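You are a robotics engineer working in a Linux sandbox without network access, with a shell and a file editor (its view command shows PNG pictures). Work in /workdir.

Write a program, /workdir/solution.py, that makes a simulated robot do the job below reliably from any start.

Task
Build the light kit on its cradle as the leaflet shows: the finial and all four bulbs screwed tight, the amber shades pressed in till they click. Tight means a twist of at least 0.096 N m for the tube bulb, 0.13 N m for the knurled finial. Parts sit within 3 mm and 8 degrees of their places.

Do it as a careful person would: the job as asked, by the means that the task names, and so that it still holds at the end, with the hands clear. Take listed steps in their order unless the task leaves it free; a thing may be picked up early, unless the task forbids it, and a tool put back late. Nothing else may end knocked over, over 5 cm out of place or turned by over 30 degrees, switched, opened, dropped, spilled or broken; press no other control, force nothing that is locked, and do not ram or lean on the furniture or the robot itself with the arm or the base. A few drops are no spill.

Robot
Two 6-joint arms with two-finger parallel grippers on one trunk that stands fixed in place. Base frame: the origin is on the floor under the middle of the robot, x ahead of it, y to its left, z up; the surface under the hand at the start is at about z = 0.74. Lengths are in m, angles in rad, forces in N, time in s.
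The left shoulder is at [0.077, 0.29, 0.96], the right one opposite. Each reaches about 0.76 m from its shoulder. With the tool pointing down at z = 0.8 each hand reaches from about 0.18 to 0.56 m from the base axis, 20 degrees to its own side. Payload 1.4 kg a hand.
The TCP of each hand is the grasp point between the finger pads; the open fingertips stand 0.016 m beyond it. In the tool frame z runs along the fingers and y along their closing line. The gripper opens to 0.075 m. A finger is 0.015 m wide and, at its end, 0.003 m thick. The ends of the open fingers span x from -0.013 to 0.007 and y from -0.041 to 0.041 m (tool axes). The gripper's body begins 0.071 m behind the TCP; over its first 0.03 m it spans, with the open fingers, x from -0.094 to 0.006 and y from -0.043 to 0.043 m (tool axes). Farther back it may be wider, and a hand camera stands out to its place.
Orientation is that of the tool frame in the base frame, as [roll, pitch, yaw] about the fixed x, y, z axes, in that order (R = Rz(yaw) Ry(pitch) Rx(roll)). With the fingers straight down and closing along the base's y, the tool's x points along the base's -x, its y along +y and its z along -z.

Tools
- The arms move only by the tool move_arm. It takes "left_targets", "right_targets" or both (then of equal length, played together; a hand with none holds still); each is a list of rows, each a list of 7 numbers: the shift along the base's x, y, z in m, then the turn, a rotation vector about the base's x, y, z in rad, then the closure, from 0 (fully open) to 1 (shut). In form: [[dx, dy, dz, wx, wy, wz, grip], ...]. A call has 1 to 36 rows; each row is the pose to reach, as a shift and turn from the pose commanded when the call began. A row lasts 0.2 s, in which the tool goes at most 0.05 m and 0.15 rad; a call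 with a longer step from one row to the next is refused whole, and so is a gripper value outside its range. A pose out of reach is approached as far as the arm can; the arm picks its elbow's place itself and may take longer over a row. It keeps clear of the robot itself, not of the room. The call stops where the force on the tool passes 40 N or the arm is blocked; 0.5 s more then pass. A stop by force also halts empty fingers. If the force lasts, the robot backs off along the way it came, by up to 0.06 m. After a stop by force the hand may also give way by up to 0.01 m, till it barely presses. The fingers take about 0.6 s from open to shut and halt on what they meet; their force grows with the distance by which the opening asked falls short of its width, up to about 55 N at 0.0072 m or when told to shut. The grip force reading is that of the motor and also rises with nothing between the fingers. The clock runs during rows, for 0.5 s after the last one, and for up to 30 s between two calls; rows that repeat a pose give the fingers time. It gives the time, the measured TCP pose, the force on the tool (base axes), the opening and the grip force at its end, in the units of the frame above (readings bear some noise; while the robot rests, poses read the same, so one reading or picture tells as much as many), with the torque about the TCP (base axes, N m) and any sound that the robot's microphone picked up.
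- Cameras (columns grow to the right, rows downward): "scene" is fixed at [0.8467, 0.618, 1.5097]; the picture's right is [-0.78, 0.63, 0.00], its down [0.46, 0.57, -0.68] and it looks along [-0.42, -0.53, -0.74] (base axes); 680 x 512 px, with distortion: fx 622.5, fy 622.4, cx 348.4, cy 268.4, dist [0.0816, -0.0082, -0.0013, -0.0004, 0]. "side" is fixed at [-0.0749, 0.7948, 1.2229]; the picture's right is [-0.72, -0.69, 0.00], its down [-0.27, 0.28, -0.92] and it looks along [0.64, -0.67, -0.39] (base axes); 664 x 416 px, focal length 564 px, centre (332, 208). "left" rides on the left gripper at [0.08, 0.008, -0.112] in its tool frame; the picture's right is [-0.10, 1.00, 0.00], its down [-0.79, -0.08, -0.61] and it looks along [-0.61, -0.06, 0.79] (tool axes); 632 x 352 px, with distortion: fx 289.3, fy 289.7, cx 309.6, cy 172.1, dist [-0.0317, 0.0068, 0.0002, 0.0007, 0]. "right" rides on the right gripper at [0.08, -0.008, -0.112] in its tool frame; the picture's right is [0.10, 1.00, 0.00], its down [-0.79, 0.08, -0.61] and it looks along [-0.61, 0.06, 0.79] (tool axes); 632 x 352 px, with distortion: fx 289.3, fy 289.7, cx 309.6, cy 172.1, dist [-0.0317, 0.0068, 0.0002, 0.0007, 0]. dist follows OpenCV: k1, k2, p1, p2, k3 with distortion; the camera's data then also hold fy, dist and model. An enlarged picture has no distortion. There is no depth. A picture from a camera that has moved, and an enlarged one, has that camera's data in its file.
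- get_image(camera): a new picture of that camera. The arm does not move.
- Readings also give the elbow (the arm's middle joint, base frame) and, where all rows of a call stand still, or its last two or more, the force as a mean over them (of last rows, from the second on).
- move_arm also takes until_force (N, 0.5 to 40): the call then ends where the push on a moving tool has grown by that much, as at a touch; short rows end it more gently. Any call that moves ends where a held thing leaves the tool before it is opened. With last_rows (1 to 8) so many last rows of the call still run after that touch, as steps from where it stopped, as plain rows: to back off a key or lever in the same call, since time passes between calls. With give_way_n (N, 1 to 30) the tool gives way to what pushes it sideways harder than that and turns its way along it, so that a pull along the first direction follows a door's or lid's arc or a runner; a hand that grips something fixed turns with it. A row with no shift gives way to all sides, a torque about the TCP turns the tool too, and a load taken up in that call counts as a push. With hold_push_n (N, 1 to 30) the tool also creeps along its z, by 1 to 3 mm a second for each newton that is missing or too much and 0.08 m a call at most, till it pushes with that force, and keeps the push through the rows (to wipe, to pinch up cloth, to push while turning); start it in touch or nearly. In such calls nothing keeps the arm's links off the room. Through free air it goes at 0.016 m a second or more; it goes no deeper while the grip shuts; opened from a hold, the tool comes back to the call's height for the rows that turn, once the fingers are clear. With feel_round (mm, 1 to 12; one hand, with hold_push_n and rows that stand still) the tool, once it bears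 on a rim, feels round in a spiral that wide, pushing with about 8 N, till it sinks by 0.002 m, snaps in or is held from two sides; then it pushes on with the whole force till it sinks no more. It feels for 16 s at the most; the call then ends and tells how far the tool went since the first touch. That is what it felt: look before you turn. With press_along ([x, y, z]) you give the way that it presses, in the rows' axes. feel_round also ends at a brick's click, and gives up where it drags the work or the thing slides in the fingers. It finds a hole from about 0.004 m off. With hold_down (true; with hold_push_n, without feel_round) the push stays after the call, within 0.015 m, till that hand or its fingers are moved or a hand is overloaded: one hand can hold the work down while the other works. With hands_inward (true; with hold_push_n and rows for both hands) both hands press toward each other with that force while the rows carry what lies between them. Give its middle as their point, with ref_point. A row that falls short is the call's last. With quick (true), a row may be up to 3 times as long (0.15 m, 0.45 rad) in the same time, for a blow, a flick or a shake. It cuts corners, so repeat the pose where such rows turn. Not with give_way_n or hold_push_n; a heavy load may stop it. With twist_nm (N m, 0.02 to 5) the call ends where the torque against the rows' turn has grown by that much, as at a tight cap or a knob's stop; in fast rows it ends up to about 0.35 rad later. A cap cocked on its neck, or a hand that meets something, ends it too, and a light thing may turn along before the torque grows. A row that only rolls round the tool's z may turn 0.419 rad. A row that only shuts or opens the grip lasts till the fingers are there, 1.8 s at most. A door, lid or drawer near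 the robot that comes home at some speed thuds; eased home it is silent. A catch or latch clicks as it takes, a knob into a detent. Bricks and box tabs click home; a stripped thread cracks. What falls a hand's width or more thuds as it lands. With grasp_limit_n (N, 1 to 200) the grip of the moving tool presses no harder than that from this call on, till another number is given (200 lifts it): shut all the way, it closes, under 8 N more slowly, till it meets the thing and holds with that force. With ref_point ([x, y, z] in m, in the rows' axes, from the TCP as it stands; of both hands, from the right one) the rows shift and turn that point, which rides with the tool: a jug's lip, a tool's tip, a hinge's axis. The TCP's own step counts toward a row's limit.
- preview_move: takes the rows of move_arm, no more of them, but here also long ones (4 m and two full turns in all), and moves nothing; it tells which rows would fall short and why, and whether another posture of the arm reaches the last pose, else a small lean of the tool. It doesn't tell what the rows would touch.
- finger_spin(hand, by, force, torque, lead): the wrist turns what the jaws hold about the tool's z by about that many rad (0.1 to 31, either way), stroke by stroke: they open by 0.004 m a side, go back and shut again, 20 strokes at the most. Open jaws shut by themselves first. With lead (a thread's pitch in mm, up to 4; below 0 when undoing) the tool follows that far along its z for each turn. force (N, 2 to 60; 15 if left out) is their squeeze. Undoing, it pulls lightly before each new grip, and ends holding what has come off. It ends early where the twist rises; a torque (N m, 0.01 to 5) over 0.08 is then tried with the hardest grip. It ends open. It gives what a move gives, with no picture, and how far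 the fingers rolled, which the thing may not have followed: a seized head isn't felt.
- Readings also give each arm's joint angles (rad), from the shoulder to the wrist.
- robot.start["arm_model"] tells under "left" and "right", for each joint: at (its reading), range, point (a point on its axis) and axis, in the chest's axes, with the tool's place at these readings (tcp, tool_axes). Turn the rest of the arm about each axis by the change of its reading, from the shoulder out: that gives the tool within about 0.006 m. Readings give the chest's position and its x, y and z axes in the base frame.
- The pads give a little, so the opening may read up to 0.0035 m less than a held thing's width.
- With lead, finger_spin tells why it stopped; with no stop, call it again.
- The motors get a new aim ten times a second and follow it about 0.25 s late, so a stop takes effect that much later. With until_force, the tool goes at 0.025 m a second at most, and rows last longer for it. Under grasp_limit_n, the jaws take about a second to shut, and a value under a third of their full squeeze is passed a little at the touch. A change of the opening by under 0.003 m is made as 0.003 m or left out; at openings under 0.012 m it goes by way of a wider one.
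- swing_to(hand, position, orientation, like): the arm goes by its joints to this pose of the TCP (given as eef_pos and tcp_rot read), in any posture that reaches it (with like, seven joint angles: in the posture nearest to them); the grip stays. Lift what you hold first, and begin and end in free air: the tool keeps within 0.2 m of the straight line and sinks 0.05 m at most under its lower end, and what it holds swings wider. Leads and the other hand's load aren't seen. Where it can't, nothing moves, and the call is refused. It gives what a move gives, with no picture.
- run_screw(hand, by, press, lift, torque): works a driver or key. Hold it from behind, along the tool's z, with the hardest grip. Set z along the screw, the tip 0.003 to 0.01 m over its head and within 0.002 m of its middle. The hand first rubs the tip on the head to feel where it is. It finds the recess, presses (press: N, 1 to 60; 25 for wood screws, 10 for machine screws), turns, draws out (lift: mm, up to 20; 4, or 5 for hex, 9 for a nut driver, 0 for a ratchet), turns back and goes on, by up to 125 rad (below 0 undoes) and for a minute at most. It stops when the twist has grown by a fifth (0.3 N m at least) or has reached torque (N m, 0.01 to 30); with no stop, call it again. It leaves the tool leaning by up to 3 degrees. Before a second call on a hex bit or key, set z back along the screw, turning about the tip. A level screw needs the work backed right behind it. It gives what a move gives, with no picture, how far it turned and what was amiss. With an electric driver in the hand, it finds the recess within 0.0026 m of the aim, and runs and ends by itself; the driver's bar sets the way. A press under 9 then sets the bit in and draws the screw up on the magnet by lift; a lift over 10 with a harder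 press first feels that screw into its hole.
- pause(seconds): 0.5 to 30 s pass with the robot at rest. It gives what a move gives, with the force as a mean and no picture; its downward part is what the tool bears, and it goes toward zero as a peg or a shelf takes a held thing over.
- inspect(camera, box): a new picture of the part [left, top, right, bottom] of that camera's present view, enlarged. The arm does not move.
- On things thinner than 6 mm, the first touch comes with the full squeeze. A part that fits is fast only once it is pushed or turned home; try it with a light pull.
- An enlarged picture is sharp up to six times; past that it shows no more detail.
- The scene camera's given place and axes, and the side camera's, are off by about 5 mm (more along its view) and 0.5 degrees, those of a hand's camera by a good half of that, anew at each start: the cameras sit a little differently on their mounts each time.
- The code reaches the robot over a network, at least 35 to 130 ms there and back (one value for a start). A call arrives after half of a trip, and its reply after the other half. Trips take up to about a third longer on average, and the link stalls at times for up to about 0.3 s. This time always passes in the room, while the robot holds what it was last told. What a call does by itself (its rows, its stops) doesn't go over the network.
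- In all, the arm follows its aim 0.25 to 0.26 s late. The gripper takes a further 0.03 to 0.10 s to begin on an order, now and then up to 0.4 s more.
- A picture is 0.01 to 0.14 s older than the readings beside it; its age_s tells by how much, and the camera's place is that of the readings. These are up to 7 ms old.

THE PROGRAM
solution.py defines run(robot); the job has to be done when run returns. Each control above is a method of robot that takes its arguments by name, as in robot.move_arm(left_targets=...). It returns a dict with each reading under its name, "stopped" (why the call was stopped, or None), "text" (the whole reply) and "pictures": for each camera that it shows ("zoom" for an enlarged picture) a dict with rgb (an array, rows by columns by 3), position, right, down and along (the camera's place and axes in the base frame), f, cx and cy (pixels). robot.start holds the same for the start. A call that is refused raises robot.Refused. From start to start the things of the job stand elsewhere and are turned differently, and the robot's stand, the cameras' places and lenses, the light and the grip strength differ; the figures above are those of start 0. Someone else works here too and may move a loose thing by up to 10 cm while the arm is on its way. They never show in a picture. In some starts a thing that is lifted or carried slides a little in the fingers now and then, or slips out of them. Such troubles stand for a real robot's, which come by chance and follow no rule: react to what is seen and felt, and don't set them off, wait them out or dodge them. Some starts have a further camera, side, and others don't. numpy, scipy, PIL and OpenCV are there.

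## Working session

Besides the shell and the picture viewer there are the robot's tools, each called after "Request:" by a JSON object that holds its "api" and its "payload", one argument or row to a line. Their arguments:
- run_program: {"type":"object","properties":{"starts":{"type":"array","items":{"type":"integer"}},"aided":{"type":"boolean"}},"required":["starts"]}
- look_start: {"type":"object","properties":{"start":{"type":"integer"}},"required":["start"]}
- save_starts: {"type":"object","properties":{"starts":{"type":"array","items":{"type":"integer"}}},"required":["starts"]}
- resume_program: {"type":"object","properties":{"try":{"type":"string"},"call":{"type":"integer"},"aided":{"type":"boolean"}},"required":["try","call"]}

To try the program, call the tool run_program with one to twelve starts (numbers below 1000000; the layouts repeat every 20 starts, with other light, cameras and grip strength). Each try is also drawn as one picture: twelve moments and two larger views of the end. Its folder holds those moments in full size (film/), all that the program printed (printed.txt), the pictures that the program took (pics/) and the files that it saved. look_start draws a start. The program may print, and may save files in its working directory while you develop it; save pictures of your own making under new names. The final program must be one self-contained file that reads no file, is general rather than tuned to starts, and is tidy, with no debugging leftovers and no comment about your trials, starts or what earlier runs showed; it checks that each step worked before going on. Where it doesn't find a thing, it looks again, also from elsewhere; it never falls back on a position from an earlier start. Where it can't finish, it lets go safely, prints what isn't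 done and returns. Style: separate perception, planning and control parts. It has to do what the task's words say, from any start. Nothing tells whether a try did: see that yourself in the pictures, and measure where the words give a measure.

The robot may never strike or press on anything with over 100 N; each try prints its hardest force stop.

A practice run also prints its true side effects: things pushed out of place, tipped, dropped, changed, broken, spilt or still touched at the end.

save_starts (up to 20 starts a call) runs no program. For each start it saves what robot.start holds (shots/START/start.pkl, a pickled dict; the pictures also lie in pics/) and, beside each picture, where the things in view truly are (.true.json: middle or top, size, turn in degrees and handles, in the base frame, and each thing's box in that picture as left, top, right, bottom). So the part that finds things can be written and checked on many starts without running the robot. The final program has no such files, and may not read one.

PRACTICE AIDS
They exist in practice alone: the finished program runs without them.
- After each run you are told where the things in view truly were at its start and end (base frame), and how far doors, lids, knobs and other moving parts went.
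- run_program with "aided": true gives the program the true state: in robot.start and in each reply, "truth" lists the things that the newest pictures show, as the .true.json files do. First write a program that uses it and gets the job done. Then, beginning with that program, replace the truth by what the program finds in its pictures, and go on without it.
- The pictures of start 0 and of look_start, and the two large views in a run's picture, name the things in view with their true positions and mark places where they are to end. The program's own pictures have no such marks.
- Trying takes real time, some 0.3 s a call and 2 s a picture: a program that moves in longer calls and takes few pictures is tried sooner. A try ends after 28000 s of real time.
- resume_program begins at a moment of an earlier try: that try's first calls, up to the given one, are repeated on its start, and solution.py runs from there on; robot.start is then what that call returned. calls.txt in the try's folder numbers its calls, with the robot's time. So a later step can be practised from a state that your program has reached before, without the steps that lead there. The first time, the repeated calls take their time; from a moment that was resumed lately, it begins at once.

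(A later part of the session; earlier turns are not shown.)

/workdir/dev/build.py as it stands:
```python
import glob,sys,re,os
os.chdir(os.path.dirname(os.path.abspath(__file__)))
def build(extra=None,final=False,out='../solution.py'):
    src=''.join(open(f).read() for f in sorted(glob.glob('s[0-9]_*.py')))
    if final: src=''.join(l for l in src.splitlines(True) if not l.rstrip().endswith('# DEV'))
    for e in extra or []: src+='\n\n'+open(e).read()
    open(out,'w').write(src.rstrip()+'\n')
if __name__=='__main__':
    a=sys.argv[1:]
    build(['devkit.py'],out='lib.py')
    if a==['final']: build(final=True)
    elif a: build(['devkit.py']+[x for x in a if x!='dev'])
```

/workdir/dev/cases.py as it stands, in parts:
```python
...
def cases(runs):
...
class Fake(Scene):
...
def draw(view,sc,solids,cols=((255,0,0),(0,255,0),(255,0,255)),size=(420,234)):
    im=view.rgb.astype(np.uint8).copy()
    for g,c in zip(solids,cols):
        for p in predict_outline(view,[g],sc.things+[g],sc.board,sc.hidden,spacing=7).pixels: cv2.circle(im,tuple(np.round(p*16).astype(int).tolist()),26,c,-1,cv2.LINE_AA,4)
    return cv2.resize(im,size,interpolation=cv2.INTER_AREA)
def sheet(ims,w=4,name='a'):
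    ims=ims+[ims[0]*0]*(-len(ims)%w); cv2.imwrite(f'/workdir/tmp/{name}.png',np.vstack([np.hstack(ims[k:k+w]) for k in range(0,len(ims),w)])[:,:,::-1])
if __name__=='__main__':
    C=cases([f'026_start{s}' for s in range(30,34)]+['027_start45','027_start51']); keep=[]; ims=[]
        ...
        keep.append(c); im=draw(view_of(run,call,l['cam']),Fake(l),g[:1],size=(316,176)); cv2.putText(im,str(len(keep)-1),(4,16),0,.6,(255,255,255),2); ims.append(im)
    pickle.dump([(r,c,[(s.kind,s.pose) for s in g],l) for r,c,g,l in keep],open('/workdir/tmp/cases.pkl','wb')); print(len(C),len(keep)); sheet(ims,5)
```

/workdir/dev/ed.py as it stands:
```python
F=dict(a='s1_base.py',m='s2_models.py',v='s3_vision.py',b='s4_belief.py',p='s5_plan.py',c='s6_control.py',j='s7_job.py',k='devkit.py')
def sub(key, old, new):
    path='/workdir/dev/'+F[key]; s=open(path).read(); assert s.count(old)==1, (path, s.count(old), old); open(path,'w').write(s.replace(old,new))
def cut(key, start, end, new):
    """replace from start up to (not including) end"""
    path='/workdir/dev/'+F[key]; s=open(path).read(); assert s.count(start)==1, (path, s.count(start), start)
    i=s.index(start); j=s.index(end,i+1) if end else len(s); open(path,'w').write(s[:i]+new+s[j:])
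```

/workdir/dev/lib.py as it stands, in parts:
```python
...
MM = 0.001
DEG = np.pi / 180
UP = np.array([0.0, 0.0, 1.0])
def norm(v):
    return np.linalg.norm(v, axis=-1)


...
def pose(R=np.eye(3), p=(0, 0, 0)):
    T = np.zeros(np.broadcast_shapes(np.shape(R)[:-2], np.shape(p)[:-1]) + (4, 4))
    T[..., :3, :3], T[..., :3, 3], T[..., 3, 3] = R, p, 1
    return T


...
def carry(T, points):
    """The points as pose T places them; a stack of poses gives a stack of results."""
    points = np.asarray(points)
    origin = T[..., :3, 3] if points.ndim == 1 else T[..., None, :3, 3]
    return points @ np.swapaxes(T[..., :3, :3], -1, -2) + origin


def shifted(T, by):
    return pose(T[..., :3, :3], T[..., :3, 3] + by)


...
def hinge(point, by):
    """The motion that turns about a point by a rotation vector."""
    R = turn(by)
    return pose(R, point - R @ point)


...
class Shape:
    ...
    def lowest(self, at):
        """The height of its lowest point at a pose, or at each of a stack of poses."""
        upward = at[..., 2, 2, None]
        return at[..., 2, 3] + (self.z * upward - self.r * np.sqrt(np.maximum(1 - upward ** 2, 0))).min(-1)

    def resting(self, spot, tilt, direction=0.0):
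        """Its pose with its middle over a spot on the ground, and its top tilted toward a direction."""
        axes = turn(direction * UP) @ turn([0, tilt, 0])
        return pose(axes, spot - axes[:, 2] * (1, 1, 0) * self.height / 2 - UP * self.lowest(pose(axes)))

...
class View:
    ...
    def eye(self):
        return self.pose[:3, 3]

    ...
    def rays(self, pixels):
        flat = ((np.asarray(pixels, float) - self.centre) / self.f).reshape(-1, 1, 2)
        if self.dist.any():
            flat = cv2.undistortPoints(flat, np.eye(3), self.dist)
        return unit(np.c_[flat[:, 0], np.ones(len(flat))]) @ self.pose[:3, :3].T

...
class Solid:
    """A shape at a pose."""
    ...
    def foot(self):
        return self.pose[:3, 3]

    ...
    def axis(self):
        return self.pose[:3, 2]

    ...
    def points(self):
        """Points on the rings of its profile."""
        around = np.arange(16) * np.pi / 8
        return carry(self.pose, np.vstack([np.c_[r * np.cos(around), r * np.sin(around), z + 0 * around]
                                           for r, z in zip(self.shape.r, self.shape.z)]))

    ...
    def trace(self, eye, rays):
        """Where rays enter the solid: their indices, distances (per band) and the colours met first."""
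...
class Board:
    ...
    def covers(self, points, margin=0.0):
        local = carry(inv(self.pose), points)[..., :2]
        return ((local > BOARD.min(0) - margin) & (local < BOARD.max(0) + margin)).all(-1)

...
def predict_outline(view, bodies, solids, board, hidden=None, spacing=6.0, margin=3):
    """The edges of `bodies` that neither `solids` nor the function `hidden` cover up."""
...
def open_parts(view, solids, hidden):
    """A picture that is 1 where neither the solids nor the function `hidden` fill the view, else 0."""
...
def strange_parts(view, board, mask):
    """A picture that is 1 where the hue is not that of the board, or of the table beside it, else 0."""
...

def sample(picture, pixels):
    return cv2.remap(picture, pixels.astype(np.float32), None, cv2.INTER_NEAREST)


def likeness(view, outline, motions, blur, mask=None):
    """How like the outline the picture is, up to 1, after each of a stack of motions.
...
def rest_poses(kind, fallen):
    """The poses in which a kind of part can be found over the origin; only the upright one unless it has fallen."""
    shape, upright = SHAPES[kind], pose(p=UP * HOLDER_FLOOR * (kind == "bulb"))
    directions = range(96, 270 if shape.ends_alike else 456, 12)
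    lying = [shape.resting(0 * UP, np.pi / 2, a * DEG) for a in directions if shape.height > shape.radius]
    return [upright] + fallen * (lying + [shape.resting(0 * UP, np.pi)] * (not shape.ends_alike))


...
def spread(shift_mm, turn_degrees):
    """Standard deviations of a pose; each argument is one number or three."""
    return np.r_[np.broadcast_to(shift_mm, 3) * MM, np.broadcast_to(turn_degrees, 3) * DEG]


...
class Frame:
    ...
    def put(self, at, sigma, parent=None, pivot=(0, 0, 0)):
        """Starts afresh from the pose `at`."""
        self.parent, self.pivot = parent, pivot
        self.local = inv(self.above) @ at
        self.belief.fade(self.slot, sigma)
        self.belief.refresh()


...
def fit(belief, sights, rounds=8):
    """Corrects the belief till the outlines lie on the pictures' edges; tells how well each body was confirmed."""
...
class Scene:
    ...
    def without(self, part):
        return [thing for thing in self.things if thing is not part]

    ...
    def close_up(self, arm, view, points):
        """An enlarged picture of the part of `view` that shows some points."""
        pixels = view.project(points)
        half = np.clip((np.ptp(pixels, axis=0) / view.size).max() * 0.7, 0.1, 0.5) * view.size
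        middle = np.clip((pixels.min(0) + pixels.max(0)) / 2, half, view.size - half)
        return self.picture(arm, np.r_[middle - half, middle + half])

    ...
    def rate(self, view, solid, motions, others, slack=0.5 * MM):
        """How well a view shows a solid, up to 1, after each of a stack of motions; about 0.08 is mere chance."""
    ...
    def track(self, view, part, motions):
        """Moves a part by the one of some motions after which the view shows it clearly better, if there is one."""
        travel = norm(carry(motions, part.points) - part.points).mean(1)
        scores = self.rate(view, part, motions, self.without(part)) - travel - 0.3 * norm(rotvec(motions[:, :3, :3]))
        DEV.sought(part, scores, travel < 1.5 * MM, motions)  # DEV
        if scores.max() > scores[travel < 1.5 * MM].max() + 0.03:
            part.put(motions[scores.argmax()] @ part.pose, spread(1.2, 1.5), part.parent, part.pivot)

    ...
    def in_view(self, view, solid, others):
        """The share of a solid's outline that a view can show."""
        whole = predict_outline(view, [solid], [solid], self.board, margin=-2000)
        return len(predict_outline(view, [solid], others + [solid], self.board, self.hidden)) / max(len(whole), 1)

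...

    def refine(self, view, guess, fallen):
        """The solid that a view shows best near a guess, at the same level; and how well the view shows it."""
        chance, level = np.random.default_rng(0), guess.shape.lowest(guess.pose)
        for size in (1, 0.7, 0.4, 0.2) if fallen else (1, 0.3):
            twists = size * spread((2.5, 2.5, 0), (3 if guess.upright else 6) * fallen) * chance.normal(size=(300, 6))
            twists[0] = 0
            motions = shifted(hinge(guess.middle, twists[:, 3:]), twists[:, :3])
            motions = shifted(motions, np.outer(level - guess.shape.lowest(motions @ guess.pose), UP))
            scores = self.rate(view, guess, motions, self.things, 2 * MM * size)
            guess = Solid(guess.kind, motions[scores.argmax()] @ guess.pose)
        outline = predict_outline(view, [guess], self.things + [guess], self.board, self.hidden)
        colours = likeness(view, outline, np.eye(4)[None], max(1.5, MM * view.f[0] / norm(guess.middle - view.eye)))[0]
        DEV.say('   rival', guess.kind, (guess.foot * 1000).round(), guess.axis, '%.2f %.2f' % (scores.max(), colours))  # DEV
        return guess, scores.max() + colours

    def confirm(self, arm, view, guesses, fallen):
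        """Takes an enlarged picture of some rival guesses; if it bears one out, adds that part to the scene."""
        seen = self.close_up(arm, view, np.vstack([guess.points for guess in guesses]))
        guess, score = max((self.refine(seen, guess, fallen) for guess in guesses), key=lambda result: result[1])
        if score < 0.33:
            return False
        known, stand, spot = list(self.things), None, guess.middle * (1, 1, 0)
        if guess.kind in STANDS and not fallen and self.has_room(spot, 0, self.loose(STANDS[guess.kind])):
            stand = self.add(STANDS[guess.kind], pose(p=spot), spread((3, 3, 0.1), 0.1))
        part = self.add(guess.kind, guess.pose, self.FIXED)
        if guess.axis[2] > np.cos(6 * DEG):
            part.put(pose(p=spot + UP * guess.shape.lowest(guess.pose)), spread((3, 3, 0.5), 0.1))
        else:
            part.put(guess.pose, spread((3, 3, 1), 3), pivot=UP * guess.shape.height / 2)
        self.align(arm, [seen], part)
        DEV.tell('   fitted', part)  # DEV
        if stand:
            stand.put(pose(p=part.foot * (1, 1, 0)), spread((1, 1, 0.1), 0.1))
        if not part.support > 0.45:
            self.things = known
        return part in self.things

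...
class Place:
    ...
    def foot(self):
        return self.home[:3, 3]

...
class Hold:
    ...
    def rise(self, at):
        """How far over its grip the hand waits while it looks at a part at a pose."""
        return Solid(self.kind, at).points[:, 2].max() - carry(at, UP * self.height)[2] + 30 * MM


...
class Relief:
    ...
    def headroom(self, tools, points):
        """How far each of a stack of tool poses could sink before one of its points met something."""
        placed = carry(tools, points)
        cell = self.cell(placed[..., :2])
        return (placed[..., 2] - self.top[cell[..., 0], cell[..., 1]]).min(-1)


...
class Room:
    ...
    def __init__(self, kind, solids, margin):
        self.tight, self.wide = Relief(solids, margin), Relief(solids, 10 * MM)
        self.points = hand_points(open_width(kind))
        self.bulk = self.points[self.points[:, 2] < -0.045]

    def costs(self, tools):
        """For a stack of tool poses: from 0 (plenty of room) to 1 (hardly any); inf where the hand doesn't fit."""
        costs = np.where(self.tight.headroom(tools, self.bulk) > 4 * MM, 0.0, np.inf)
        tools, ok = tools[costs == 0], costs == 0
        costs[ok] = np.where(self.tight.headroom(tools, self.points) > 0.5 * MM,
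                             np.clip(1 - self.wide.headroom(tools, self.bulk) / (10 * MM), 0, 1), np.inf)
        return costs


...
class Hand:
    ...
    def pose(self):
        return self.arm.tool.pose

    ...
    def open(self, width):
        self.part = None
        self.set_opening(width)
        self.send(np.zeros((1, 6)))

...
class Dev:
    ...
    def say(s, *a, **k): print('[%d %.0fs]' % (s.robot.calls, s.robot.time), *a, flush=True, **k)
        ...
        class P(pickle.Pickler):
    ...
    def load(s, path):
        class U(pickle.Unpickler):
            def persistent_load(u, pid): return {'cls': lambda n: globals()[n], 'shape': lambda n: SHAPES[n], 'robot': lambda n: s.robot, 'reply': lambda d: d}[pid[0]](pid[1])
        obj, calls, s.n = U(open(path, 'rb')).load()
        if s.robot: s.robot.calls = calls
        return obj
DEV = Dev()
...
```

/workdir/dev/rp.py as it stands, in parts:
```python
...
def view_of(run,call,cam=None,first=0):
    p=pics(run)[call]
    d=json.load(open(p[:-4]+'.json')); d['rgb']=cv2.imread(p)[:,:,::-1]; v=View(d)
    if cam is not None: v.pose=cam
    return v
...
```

View /workdir/tmp/a.png

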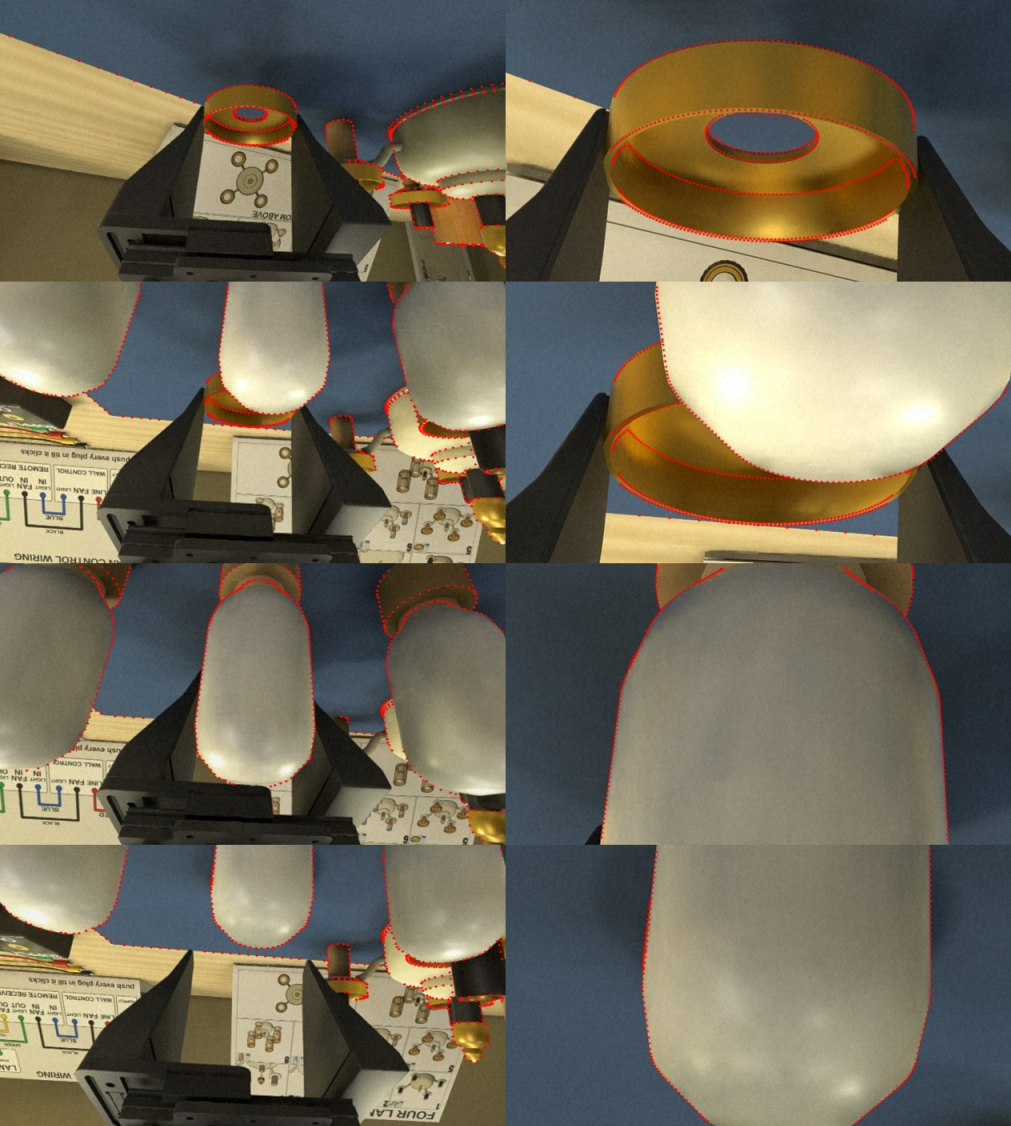

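```bash
cd /workdir/dev; cat dry.py; cat > t51.py <<'E'
from cases import *
C=pickle.load(open('/workdir/tmp/cases.pkl','rb'))
class Patch:
    def __init__(s, view, mask, strange):
        pixels = np.argwhere(mask[::6, ::6] > 0.5)[:, ::-1] * 6
        s.eye, s.rays = view.eye, view.rays(pixels)
        strange = strange[pixels[:, 1], pixels[:, 0]]
        s.gain = (2 * strange - 1) / (strange.sum() + 50)
    def share(s, solid, motions):
        return np.array([s.gain[Solid(solid.kind, at).trace(s.eye, s.rays)[0]].sum() for at in motions @ solid.pose])
def search(guess, sigma, sizes, merit, count, level):
    chance = np.random.default_rng(0)
    for size in sizes:
        twists = size * sigma * chance.normal(size=(count, 6)); twists[0] = 0
        motions = shifted(hinge(guess.middle, twists[:, 3:]), twists[:, :3])
        over = guess.shape.lowest(motions @ guess.pose) - level
        motions = shifted(motions, np.outer(-over if not sigma[2] else np.maximum(-over, 0), UP))
        scores = merit(guess, motions, size) - (0 if not sigma[2] else 3*np.maximum(over,0))
        guess = Solid(guess.kind, motions[scores.argmax()] @ guess.pose)
    return guess
def run(i):
    run,call,g,l=C[i]; v=view_of(run,call,l['cam']); sc=Fake(l); g=[Solid(*x) for x in g]
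    if i in (16,17):
        b=min((t for t in sc.things if t.kind=='bulb'),key=lambda t:norm(t.foot-(-.11,-.125,0))); sc.things.remove(b); g=[Solid('bulb',pose(p=(-.11,-.125,.003)))]
    mask=open_parts(v,sc.things,sc.hidden); P=Patch(v,mask,strange_parts(v,sc.board,mask))
    edges=lambda s,m,size: sc.rate(v,s,m,sc.things,2*MM*size)
    def judge(s):
        o=predict_outline(v,[s],sc.things+[s],sc.board,sc.hidden); I=np.eye(4)[None]
        return edges(s,I,.2)[0], likeness(v,o,I,max(1.5,MM*v.f[0]/norm(s.middle-v.eye)))[0], P.share(s,I)[0]
    res=[]; t0=time.time()
    for s in g:
        tilt=np.round(np.arccos(np.clip(s.axis[2],-1,1))/(np.pi/2))*np.pi/2; lev=s.shape.lowest(s.pose)
        r=Solid(s.kind,shifted(s.shape.resting(s.middle*(1,1,0),tilt,np.arctan2(s.axis[1],s.axis[0])),UP*lev))
        r=search(r,spread((2.5,2.5,0),(0,0,6)),(1,.6,.3,.15),edges,200,lev); res.append((r,judge(r)))
    best=max(res,key=lambda r:sum(r[1])); s=best[0]; lev=min(s.shape.lowest(s.pose),0) if s.foot[2]<.02 or not s.upright else s.shape.lowest(s.pose); t1=time.time()
    s=search(s,spread(4,12),(1,1,.7,.7,.5,.3),lambda s,m,z:P.share(s,m),100,lev)
    s=search(s,spread(2.5,5),(1,.7,.4,.2),lambda s,m,z:edges(s,m,z)+P.share(s,m),150,lev)
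    lean=(s,judge(s))
    f=lambda r:'%s z%.0f az%.2f %.2f %.2f %.2f=%.2f'%(r[0].kind[:3],r[0].shape.lowest(r[0].pose)*1000,r[0].axis[2],*r[1],sum(r[1]))
    print(i,' | '.join(f(r) for r in sorted(res,key=lambda r:-sum(r[1]))[:2]),'|| LEAN',f(lean),'%.0f+%.0fs'%(t1-t0,time.time()-t1),flush=True)
    im=draw(v,sc,[best[0],lean[0]],size=(316,176)); cv2.putText(im,str(i),(4,16),0,.6,(255,255,255),2); return im
if __name__=='__main__':
    ids=list(map(int,sys.argv[1:])) or range(len(C))
    sheet([run(i) for i in ids],5)
E
python3 t51.py
```

```text
from lib import *
import time
class R: pass
def fresh(st):
    r=R(); r.start=pickle.load(open(f'../shots/{st}/start.pkl','rb'))
    sc=Scene(r); sc.base.put(pose(p=(-.523,-.16,-.749)),Scene.FIXED)
    for k,p in KIT: sc.add(k,pose(p=p),Scene.FIXED).mounted=True
    nominal(sc); return sc
def fill(sc,place,active,say=True):
    hops=[]
    for _ in range(4):
        t=time.time(); f=plan_supply(sc,place,active,3*MM) or plan_supply(sc,place,active,MM)
        if not f: return hops+['NONE %.0fs'%(time.time()-t)],active
        part,goal,p=f; active=p.arm; hops.append(DEV.describe(*f)+' %.1fs'%(time.time()-t))
        part.put(goal.home,Scene.FIXED)
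        if goal is place:
            part.mounted=True; place.part=part
            if place.kind in THREADS or place.kind=='shade': hops.append('work '+DEV.describe(part,place,plan_work(sc,place,active,3*MM)).split(' c')[-1])
            break
    return hops,active
if __name__=='__main__':
  for st in map(int,sys.argv[1:]):
    sc=fresh(st); active=sc.arms['left']
    for place in leaflet():
        hops,active=fill(sc,place,active); print(' | '.join(hops))
0 cap z0 az1.00 0.52 0.62 0.79=1.93 | cap z-0 az-1.00 0.44 0.58 0.81=1.82 || LEAN cap z1 az1.00 0.52 0.62 0.80=1.94 0+1s
1 nec z-0 az1.00 0.30 0.47 0.16=0.93 | nec z0 az0.00 0.15 0.34 0.04=0.54 || LEAN nec z0 az0.96 0.19 0.31 0.25=0.75 0+0s
2 fin z-0 az1.00 0.28 0.45 0.73=1.45 | fin z-0 az-1.00 0.28 0.35 0.71=1.34 || LEAN fin z-0 az1.00 0.29 0.44 0.72=1.45 0+0s
3 cup z0 az1.00 0.47 0.43 0.88=1.79 | cup z0 az-1.00 0.42 0.45 0.79=1.66 || LEAN cup z1 az1.00 0.48 0.46 0.89=1.82 0+1s
4 sle z48 az1.00 0.17 -0.07 0.00=0.10 || LEAN sle z48 az0.99 0.14 -0.11 0.00=0.03 0+0s
5 sle z-0 az0.00 0.36 0.48 0.74=1.57 | sle z-0 az0.00 0.24 0.35 0.47=1.06 || LEAN sle z-0 az-0.03 0.37 0.49 0.75=1.61 0+0s
6 sle z-0 az0.00 0.46 0.56 0.86=1.87 || LEAN sle z2 az-0.02 0.49 0.56 0.87=1.92 0+0s
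7 bul z3 az1.00 0.43 0.53 0.80=1.76 | bul z0 az0.00 0.13 0.25 0.57=0.95 || LEAN bul z4 az1.00 0.44 0.53 0.81=1.78 0+1s
8 sha z0 az0.00 0.23 0.22 0.56=1.01 | sha z1 az0.00 0.18 0.11 0.54=0.83 || LEAN sha z0 az0.60 0.35 0.38 0.59=1.32 0+0s
9 cap z0 az1.00 0.52 0.57 0.79=1.88 | cap z-0 az-1.00 0.38 0.51 0.80=1.69 || LEAN cap z2 az1.00 0.52 0.57 0.81=1.89 0+1s
10 nec z-0 az1.00 0.30 0.42 0.10=0.83 | nec z-0 az0.00 0.15 0.33 0.00=0.49 || LEAN nec z3 az0.88 0.23 0.12 0.20=0.55 0+0s
11 nec z-0 az0.00 0.33 0.45 0.66=1.44 | nec z0 az1.00 0.13 0.29 0.61=1.04 || LEAN nec z1 az-0.02 0.33 0.45 0.66=1.44 0+0s
12 fin z0 az1.00 0.25 0.32 0.69=1.26 | fin z-0 az-1.00 0.24 0.25 0.68=1.17 || LEAN fin z-0 az1.00 0.22 0.31 0.68=1.22 0+0s
13 cup z-0 az1.00 0.20 0.15 0.80=1.15 | cup z-0 az-1.00 0.22 0.10 0.75=1.06 || LEAN cup z3 az0.96 0.46 0.39 0.86=1.71 0+1s
14 sle z-0 az0.00 0.48 0.55 0.81=1.84 || LEAN sle z2 az-0.03 0.49 0.58 0.82=1.88 0+0s
15 bul z3 az1.00 0.26 0.31 0.55=1.11 || LEAN bul z2 az0.90 0.39 0.44 0.73=1.55 0+1s
16 bul z3 az1.00 0.08 0.01 0.57=0.66 || LEAN bul z2 az0.97 0.35 0.53 0.84=1.72 0+1s
17 bul z3 az1.00 0.15 0.19 0.58=0.92 || LEAN bul z4 az0.96 0.45 0.57 0.86=1.89 0+1s
18 sha z1 az0.00 0.36 0.31 0.89=1.56 | sha z0 az0.00 0.21 0.08 0.85=1.14 || LEAN sha z0 az-0.02 0.37 0.30 0.89=1.56 0+1s
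19 cap z-0 az-1.00 0.52 0.60 0.81=1.93 | cap z0 az1.00 0.32 0.54 0.78=1.64 || LEAN cap z0 az-0.98 0.43 0.47 0.82=1.72 0+1s
20 cup z0 az1.00 0.18 0.07 0.74=0.99 | cup z0 az-1.00 0.19 0.04 0.68=0.91 || LEAN cup z0 az0.96 0.45 0.31 0.80=1.55 0+1s
21 sle z0 az1.00 0.50 0.71 0.80=2.00 | sle z0 az0.00 0.17 0.18 0.61=0.95 || LEAN sle z3 az1.00 0.50 0.71 0.82=2.03 0+0s
22 bul z3 az1.00 0.33 0.39 0.78=1.50 | bul z0 az0.00 0.22 0.32 0.68=1.23 || LEAN bul z2 az1.00 0.36 0.42 0.78=1.56 0+0s
23 sha z-0 az0.00 0.38 0.36 0.49=1.24 | sha z-0 az0.00 0.24 0.11 0.50=0.85 || LEAN sha z-0 az0.88 0.02 -0.02 0.64=0.64 0+2s
24 cap z-0 az-1.00 0.49 0.40 0.90=1.79 | cap z-0 az1.00 0.28 0.38 0.87=1.53 || LEAN cap z0 az-1.00 0.50 0.40 0.91=1.81 0+1s
25 cup z0 az1.00 0.47 0.39 0.90=1.76 | cup z-0 az-1.00 0.41 0.38 0.79=1.59 || LEAN cup z0 az1.00 0.47 0.39 0.90=1.76 0+1s
26 bul z-0 az0.00 0.30 0.26 0.59=1.15 | bul z0 az0.00 0.14 0.11 0.44=0.68 || LEAN bul z-0 az0.08 0.29 0.32 0.60=1.21 0+0s
27 cup z0 az1.00 0.48 0.41 0.84=1.73 | cup z-0 az-1.00 0.41 0.39 0.76=1.56 || LEAN cup z0 az1.00 0.48 0.43 0.84=1.75 0+1s
28 cup z-0 az1.00 0.47 0.39 0.92=1.78 | cup z-0 az-1.00 0.43 0.42 0.83=1.67 || LEAN cup z4 az1.00 0.43 0.37 0.93=1.73 0+1s
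29 cap z0 az1.00 0.54 0.50 0.91=1.95 | cap z-0 az-1.00 0.42 0.46 0.92=1.80 || LEAN cap z1 az1.00 0.50 0.53 0.92=1.96 0+1s
```

View /workdir/tmp/a.png

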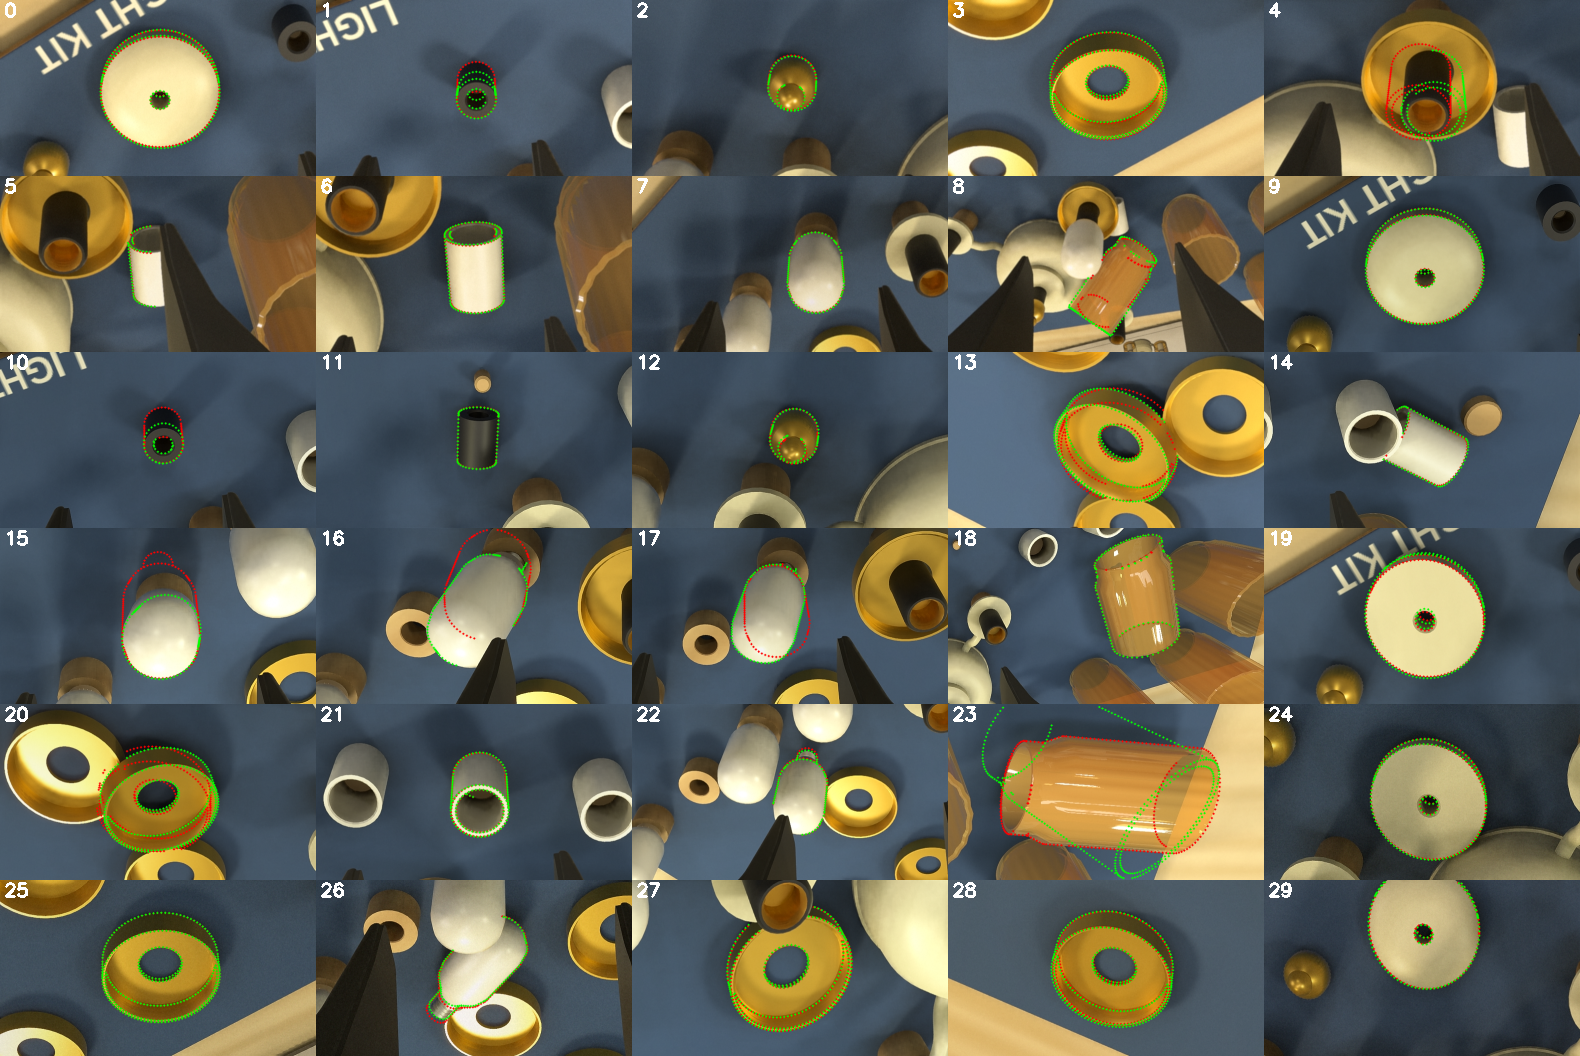

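```bash
cd /workdir/dev; python3 dry.py 0 > ../tmp/plan_before.txt; python3 - <<'E'
from ed import *
sub('v','''def sample(picture, pixels):''','''class Patch:
    """The pixels of a view that show neither the ground nor a known thing."""

    def __init__(self, view, board, mask):
        pixels = np.argwhere(mask[::6, ::6] > 0.5)[:, ::-1] * 6
        strange = strange_parts(view, board, mask)[pixels[:, 1], pixels[:, 0]]
        self.eye, self.rays, self.gain = view.eye, view.rays(pixels), (2 * strange - 1) / (strange.sum() + 50)

    def share(self, solid, motions):
        """How much of it a solid covers after each of a stack of motions, less the ground that it covers."""
        return np.array([self.gain[Solid(solid.kind, at).trace(self.eye, self.rays)[0]].sum() for at in motions @ solid.pose])


def climb(guess, level, sigma, sizes, merit):
    """The solid near a guess that a function of (solid, motions, size of the search) rates highest.

    It is sought at random in rounds of some sizes. It rests on a level, or may stay over that if `sigma` lets it rise.
    """
    chance = np.random.default_rng(0)
    for size in sizes:
        twists = size * sigma * np.vstack([np.zeros(6), chance.normal(size=(150, 6))])
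        motions = shifted(hinge(guess.middle, twists[:, 3:]), twists[:, :3])
        found = guess.shape.lowest(motions @ guess.pose) - level
        kept = np.maximum(found, 0) * (sigma[2] > 0)
        motions = shifted(motions, np.outer(kept - found, UP))
        guess = Solid(guess.kind, motions[np.argmax(merit(guess, motions, size) - 3 * kept)] @ guess.pose)
    return guess


def sample(picture, pixels):''')
sub('v','''    lying = [shape.resting(0 * UP, np.pi / 2, a * DEG) for a in directions if shape.height > shape.radius]
    return [upright] + fallen * (lying + [shape.resting(0 * UP, np.pi)] * (not shape.ends_alike))
''','''    lying = [shape.resting(0 * UP, np.pi / 2, a * DEG) for a in directions]
    return [upright] + fallen * (lying + [shape.resting(0 * UP, np.pi)] * (kind in ("cap", "cup", "shade")))
''')
cut('b','    def refine(self, view, guess, fallen):','        known, stand, spot = list','''    def refine(self, view, guesses, fallen):
        """The solid that a view shows best near some guesses, and how well its outline is seen.

        One that has `fallen` may lean on something.
        """
        patch, stay = Patch(view, self.board, open_parts(view, self.things, self.hidden)), np.eye(4)[None]

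        def edges(solid, motions, size):
            return self.rate(view, solid, motions, self.things, 2 * MM * size)

        def judged(solid, handicap=0.0):
            outline = predict_outline(view, [solid], self.things + [solid], self.board, self.hidden)
            blur = max(1.5, MM * view.f[0] / norm(solid.middle - view.eye))
            score = edges(solid, stay, 0.2)[0] + likeness(view, outline, stay, blur)[0]
            DEV.say('   lean' if handicap else '   rival', solid.kind, (solid.foot * 1000).round(), solid.axis, '%.2f %.2f' % (score, patch.share(solid, stay)[0]))  # DEV
            return score + patch.share(solid, stay)[0] - handicap, score, solid

        def leaning(solid):
            level = solid.shape.lowest(solid.pose)
            solid = climb(solid, level, spread(4, 12), (1, 0.8, 0.6, 0.4), lambda s, motions, _: patch.share(s, motions))
            return climb(solid, level, spread(2.5, 5), (1, 0.7, 0.4, 0.2),
                         lambda s, motions, size: edges(s, motions, size) + patch.share(s, motions))

        results = [judged(climb(guess, guess.shape.lowest(guess.pose), spread((2.5, 2.5, 0), (0, 0, 6)),
                                (1, 0.6, 0.3, 0.15), edges)) for guess in guesses]
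        results += [judged(leaning(result[2]), 0.1) for result in sorted(results, key=lambda r: -r[0])[:2 * fallen]]
        return max(results, key=lambda result: result[0])[:0:-1]

    def confirm(self, arm, view, guesses, fallen):
        """Takes an enlarged picture of some rival guesses; if it bears one out, adds that part to the scene."""
        seen = self.close_up(arm, view, np.vstack([guess.points for guess in guesses]))
        guess, score = self.refine(seen, guesses, fallen)
        if score < 0.38:
            return False
''')
sub('b','''        if guess.axis[2] > np.cos(6 * DEG):
            part.put(pose(p=spot + UP * guess.shape.lowest(guess.pose)), spread((3, 3, 0.5), 0.1))
        else:
            part.put(guess.pose, spread((3, 3, 1), 3), pivot=UP * guess.shape.height / 2)
''','''        if guess.axis[2] > np.cos(2 * DEG):
            part.put(pose(p=spot + UP * guess.shape.lowest(guess.pose)), spread((3, 3, 0.5), 0.1))
        else:
            part.put(guess.pose, spread((3, 3, 1.5), 4), pivot=UP * guess.shape.height / 2)
''')
sub('b','''        travel = norm(carry(motions, part.points) - part.points).mean(1)
''','''        if self.in_view(view, part, self.without(part)) < 0.1:
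            return
        travel = norm(carry(motions, part.points) - part.points).mean(1)
''')
sub('p','''        self.bulk = self.points[self.points[:, 2] < -0.045]
''','''        self.bulk = self.points[self.points[:, 2] < -0.045]
        self.sight = np.outer(np.linspace(0.3, 1, 15), (0.08, 0, -0.112))      # the line from the camera to the fingers
''')
sub('p','''        """For a stack of tool poses: from 0 (plenty of room) to 1 (hardly any); inf where the hand doesn't fit."""''',
'''        """For a stack of tool poses: up to 1 for lack of room, 1 for a blocked view; inf where the hand doesn't fit."""''')
sub('p','''                             np.clip(1 - self.wide.headroom(tools, self.bulk) / (10 * MM), 0, 1), np.inf)
''','''                             np.clip(1 - self.wide.headroom(tools, self.bulk) / (10 * MM), 0, 1)
                             + (self.tight.headroom(tools, self.sight) < 0), np.inf)
''')
E
python3 build.py; python3 dry.py 0 > ../tmp/plan_after.txt; diff <(sed 's/ [0-9.]*s\b//g' ../tmp/plan_before.txt) <(sed 's/ [0-9.]*s\b//g' ../tmp/plan_after.txt) | cut -c1-230; echo; cut -c1-200 ../tmp/plan_after.txt
```

```text
4c4
< far right cup left [ -20. -180.] c1.19 h8 l35 b13 -5/35 -20/35 [-55. -15.]
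---
> far right cup left [ -20. -180.] c1.21 h8 l40 b13 -10/40 -20/40 [-65. -15.]
7c7
< board[ -23. -156.    0.][0. 0. 1.] right [  70. -180.] c1.02 h8 l40 b13 35/40 90/40 [ 80. 105.] | near left cup left [ -23. -156.] c0.54 h8 l20 b12 -20/20 -10/20 [-115.   95.]
---
> board[ -23. -156.    0.][0. 0. 1.] right [  70. -180.] c1.02 h8 l40 b13 35/40 90/40 [ 80. 105.] | near left cup left [ -23. -156.] c0.67 h8 l20 b12 -30/20 -10/20 [-115.   95.]

cap left [-140.    0.] c0.35 h5 l15 b14 -25/15 -15/15 [-100.   65.] 0.1s
neck left [-140.   68.] c0.18 h13 l20 b8 -10/20 -15/20 [-100.   65.] 0.2s
finial left [-140.  -68.] c0.81 h9 l25 b11 -35/25 -15/25 [-100.   65.] 0.2s | work 0.62 h9 l20 b11 -15/20 -15/20 [-115.   80.]
far right cup left [ -20. -180.] c1.21 h8 l40 b13 -10/40 -20/40 [-65. -15.] 0.2s
far left cup left [ -20. -270.] c1.80 h8 l40 b13 -85/40 20/40 [15. 55.] 0.2s
near right cup right [  70. -270.] c0.41 h8 l30 b13 20/30 45/30 [ 0. 90.] 0.3s
board[ -23. -156.    0.][0. 0. 1.] right [  70. -180.] c1.02 h8 l40 b13 35/40 90/40 [ 80. 105.] 1.3s | near left cup left [ -23. -156.] c0.67 h8 l20 b12 -30/20 -10/20 [-115.   95.] 0.2s
far right sleeve left [-110.  310.] c0.73 h24 l40 b11 25/40 -20/40 [-65.  20.] 0.3s
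far left sleeve left [-110.  252.] c0.41 h24 l30 b11 20/30 -5/30 [-55.  40.] 0.3s
near right sleeve left [-110.  136.] c0.14 h24 l15 b10 20/15 -30/15 [-140.   80.] 0.4s
near left sleeve left [-110.  194.] c0.22 h24 l20 b10 -10/20 -10/20 [-115.  100.] 0.2s
far right bulb left [-110. -314.] c1.90 h46 l45 b4 -25/45 -20/45 [-70.  25.] 0.6s | work 1.74 h46 l45 b4 -20/45 -20/45 [-75.  30.]
far left bulb left [-110. -251.] c1.43 h46 l35 b0 -55/35 -5/35 [-55.  45.] 0.6s | work 1.31 h46 l35 b0 -5/35 -5/35 [-65.  50.]
near right bulb left [-110. -188.] c0.49 h46 l15 b0 -45/15 -30/15 [-140.   80.] 1.2s | work 0.49 h46 l15 b0 -30/15 -30/15 [-140.   80.]
near left bulb left [-110. -125.] c0.52 h46 l5 b0 -75/5 -10/5 [-125.  105.] 0.6s | work 0.39 h46 l5 b0 -10/5 -10/5 [-125.  105.]
far right shade left [-25. 270.] c1.15 h78 l50 b0 10/50 -20/50 [-55. -20.] 0.3s | work 0.93 h78 l45 b0 -20/45 -20/45 [-70. -20.]
far left shade left [ 70. 270.] c0.94 h78 l45 b0 10/45 -20/45 [-50. -20.] 0.3s | work 0.59 h78 l35 b0 -20/35 -20/35 [-65. -15.]
near right shade left [ 70. 175.] c0.41 h78 l30 b0 5/30 -30/30 [-95.  40.] 0.5s | work 0.10 h78 l15 b0 -30/15 -30/15 [-140.   80.]
near left shade left [-25. 175.] c0.10 h78 l15 b0 5/15 -10/15 [-75.  60.] 0.4s | work 0.01 h78 l5 b0 -10/5 -10/5 [-125.  105.]
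```

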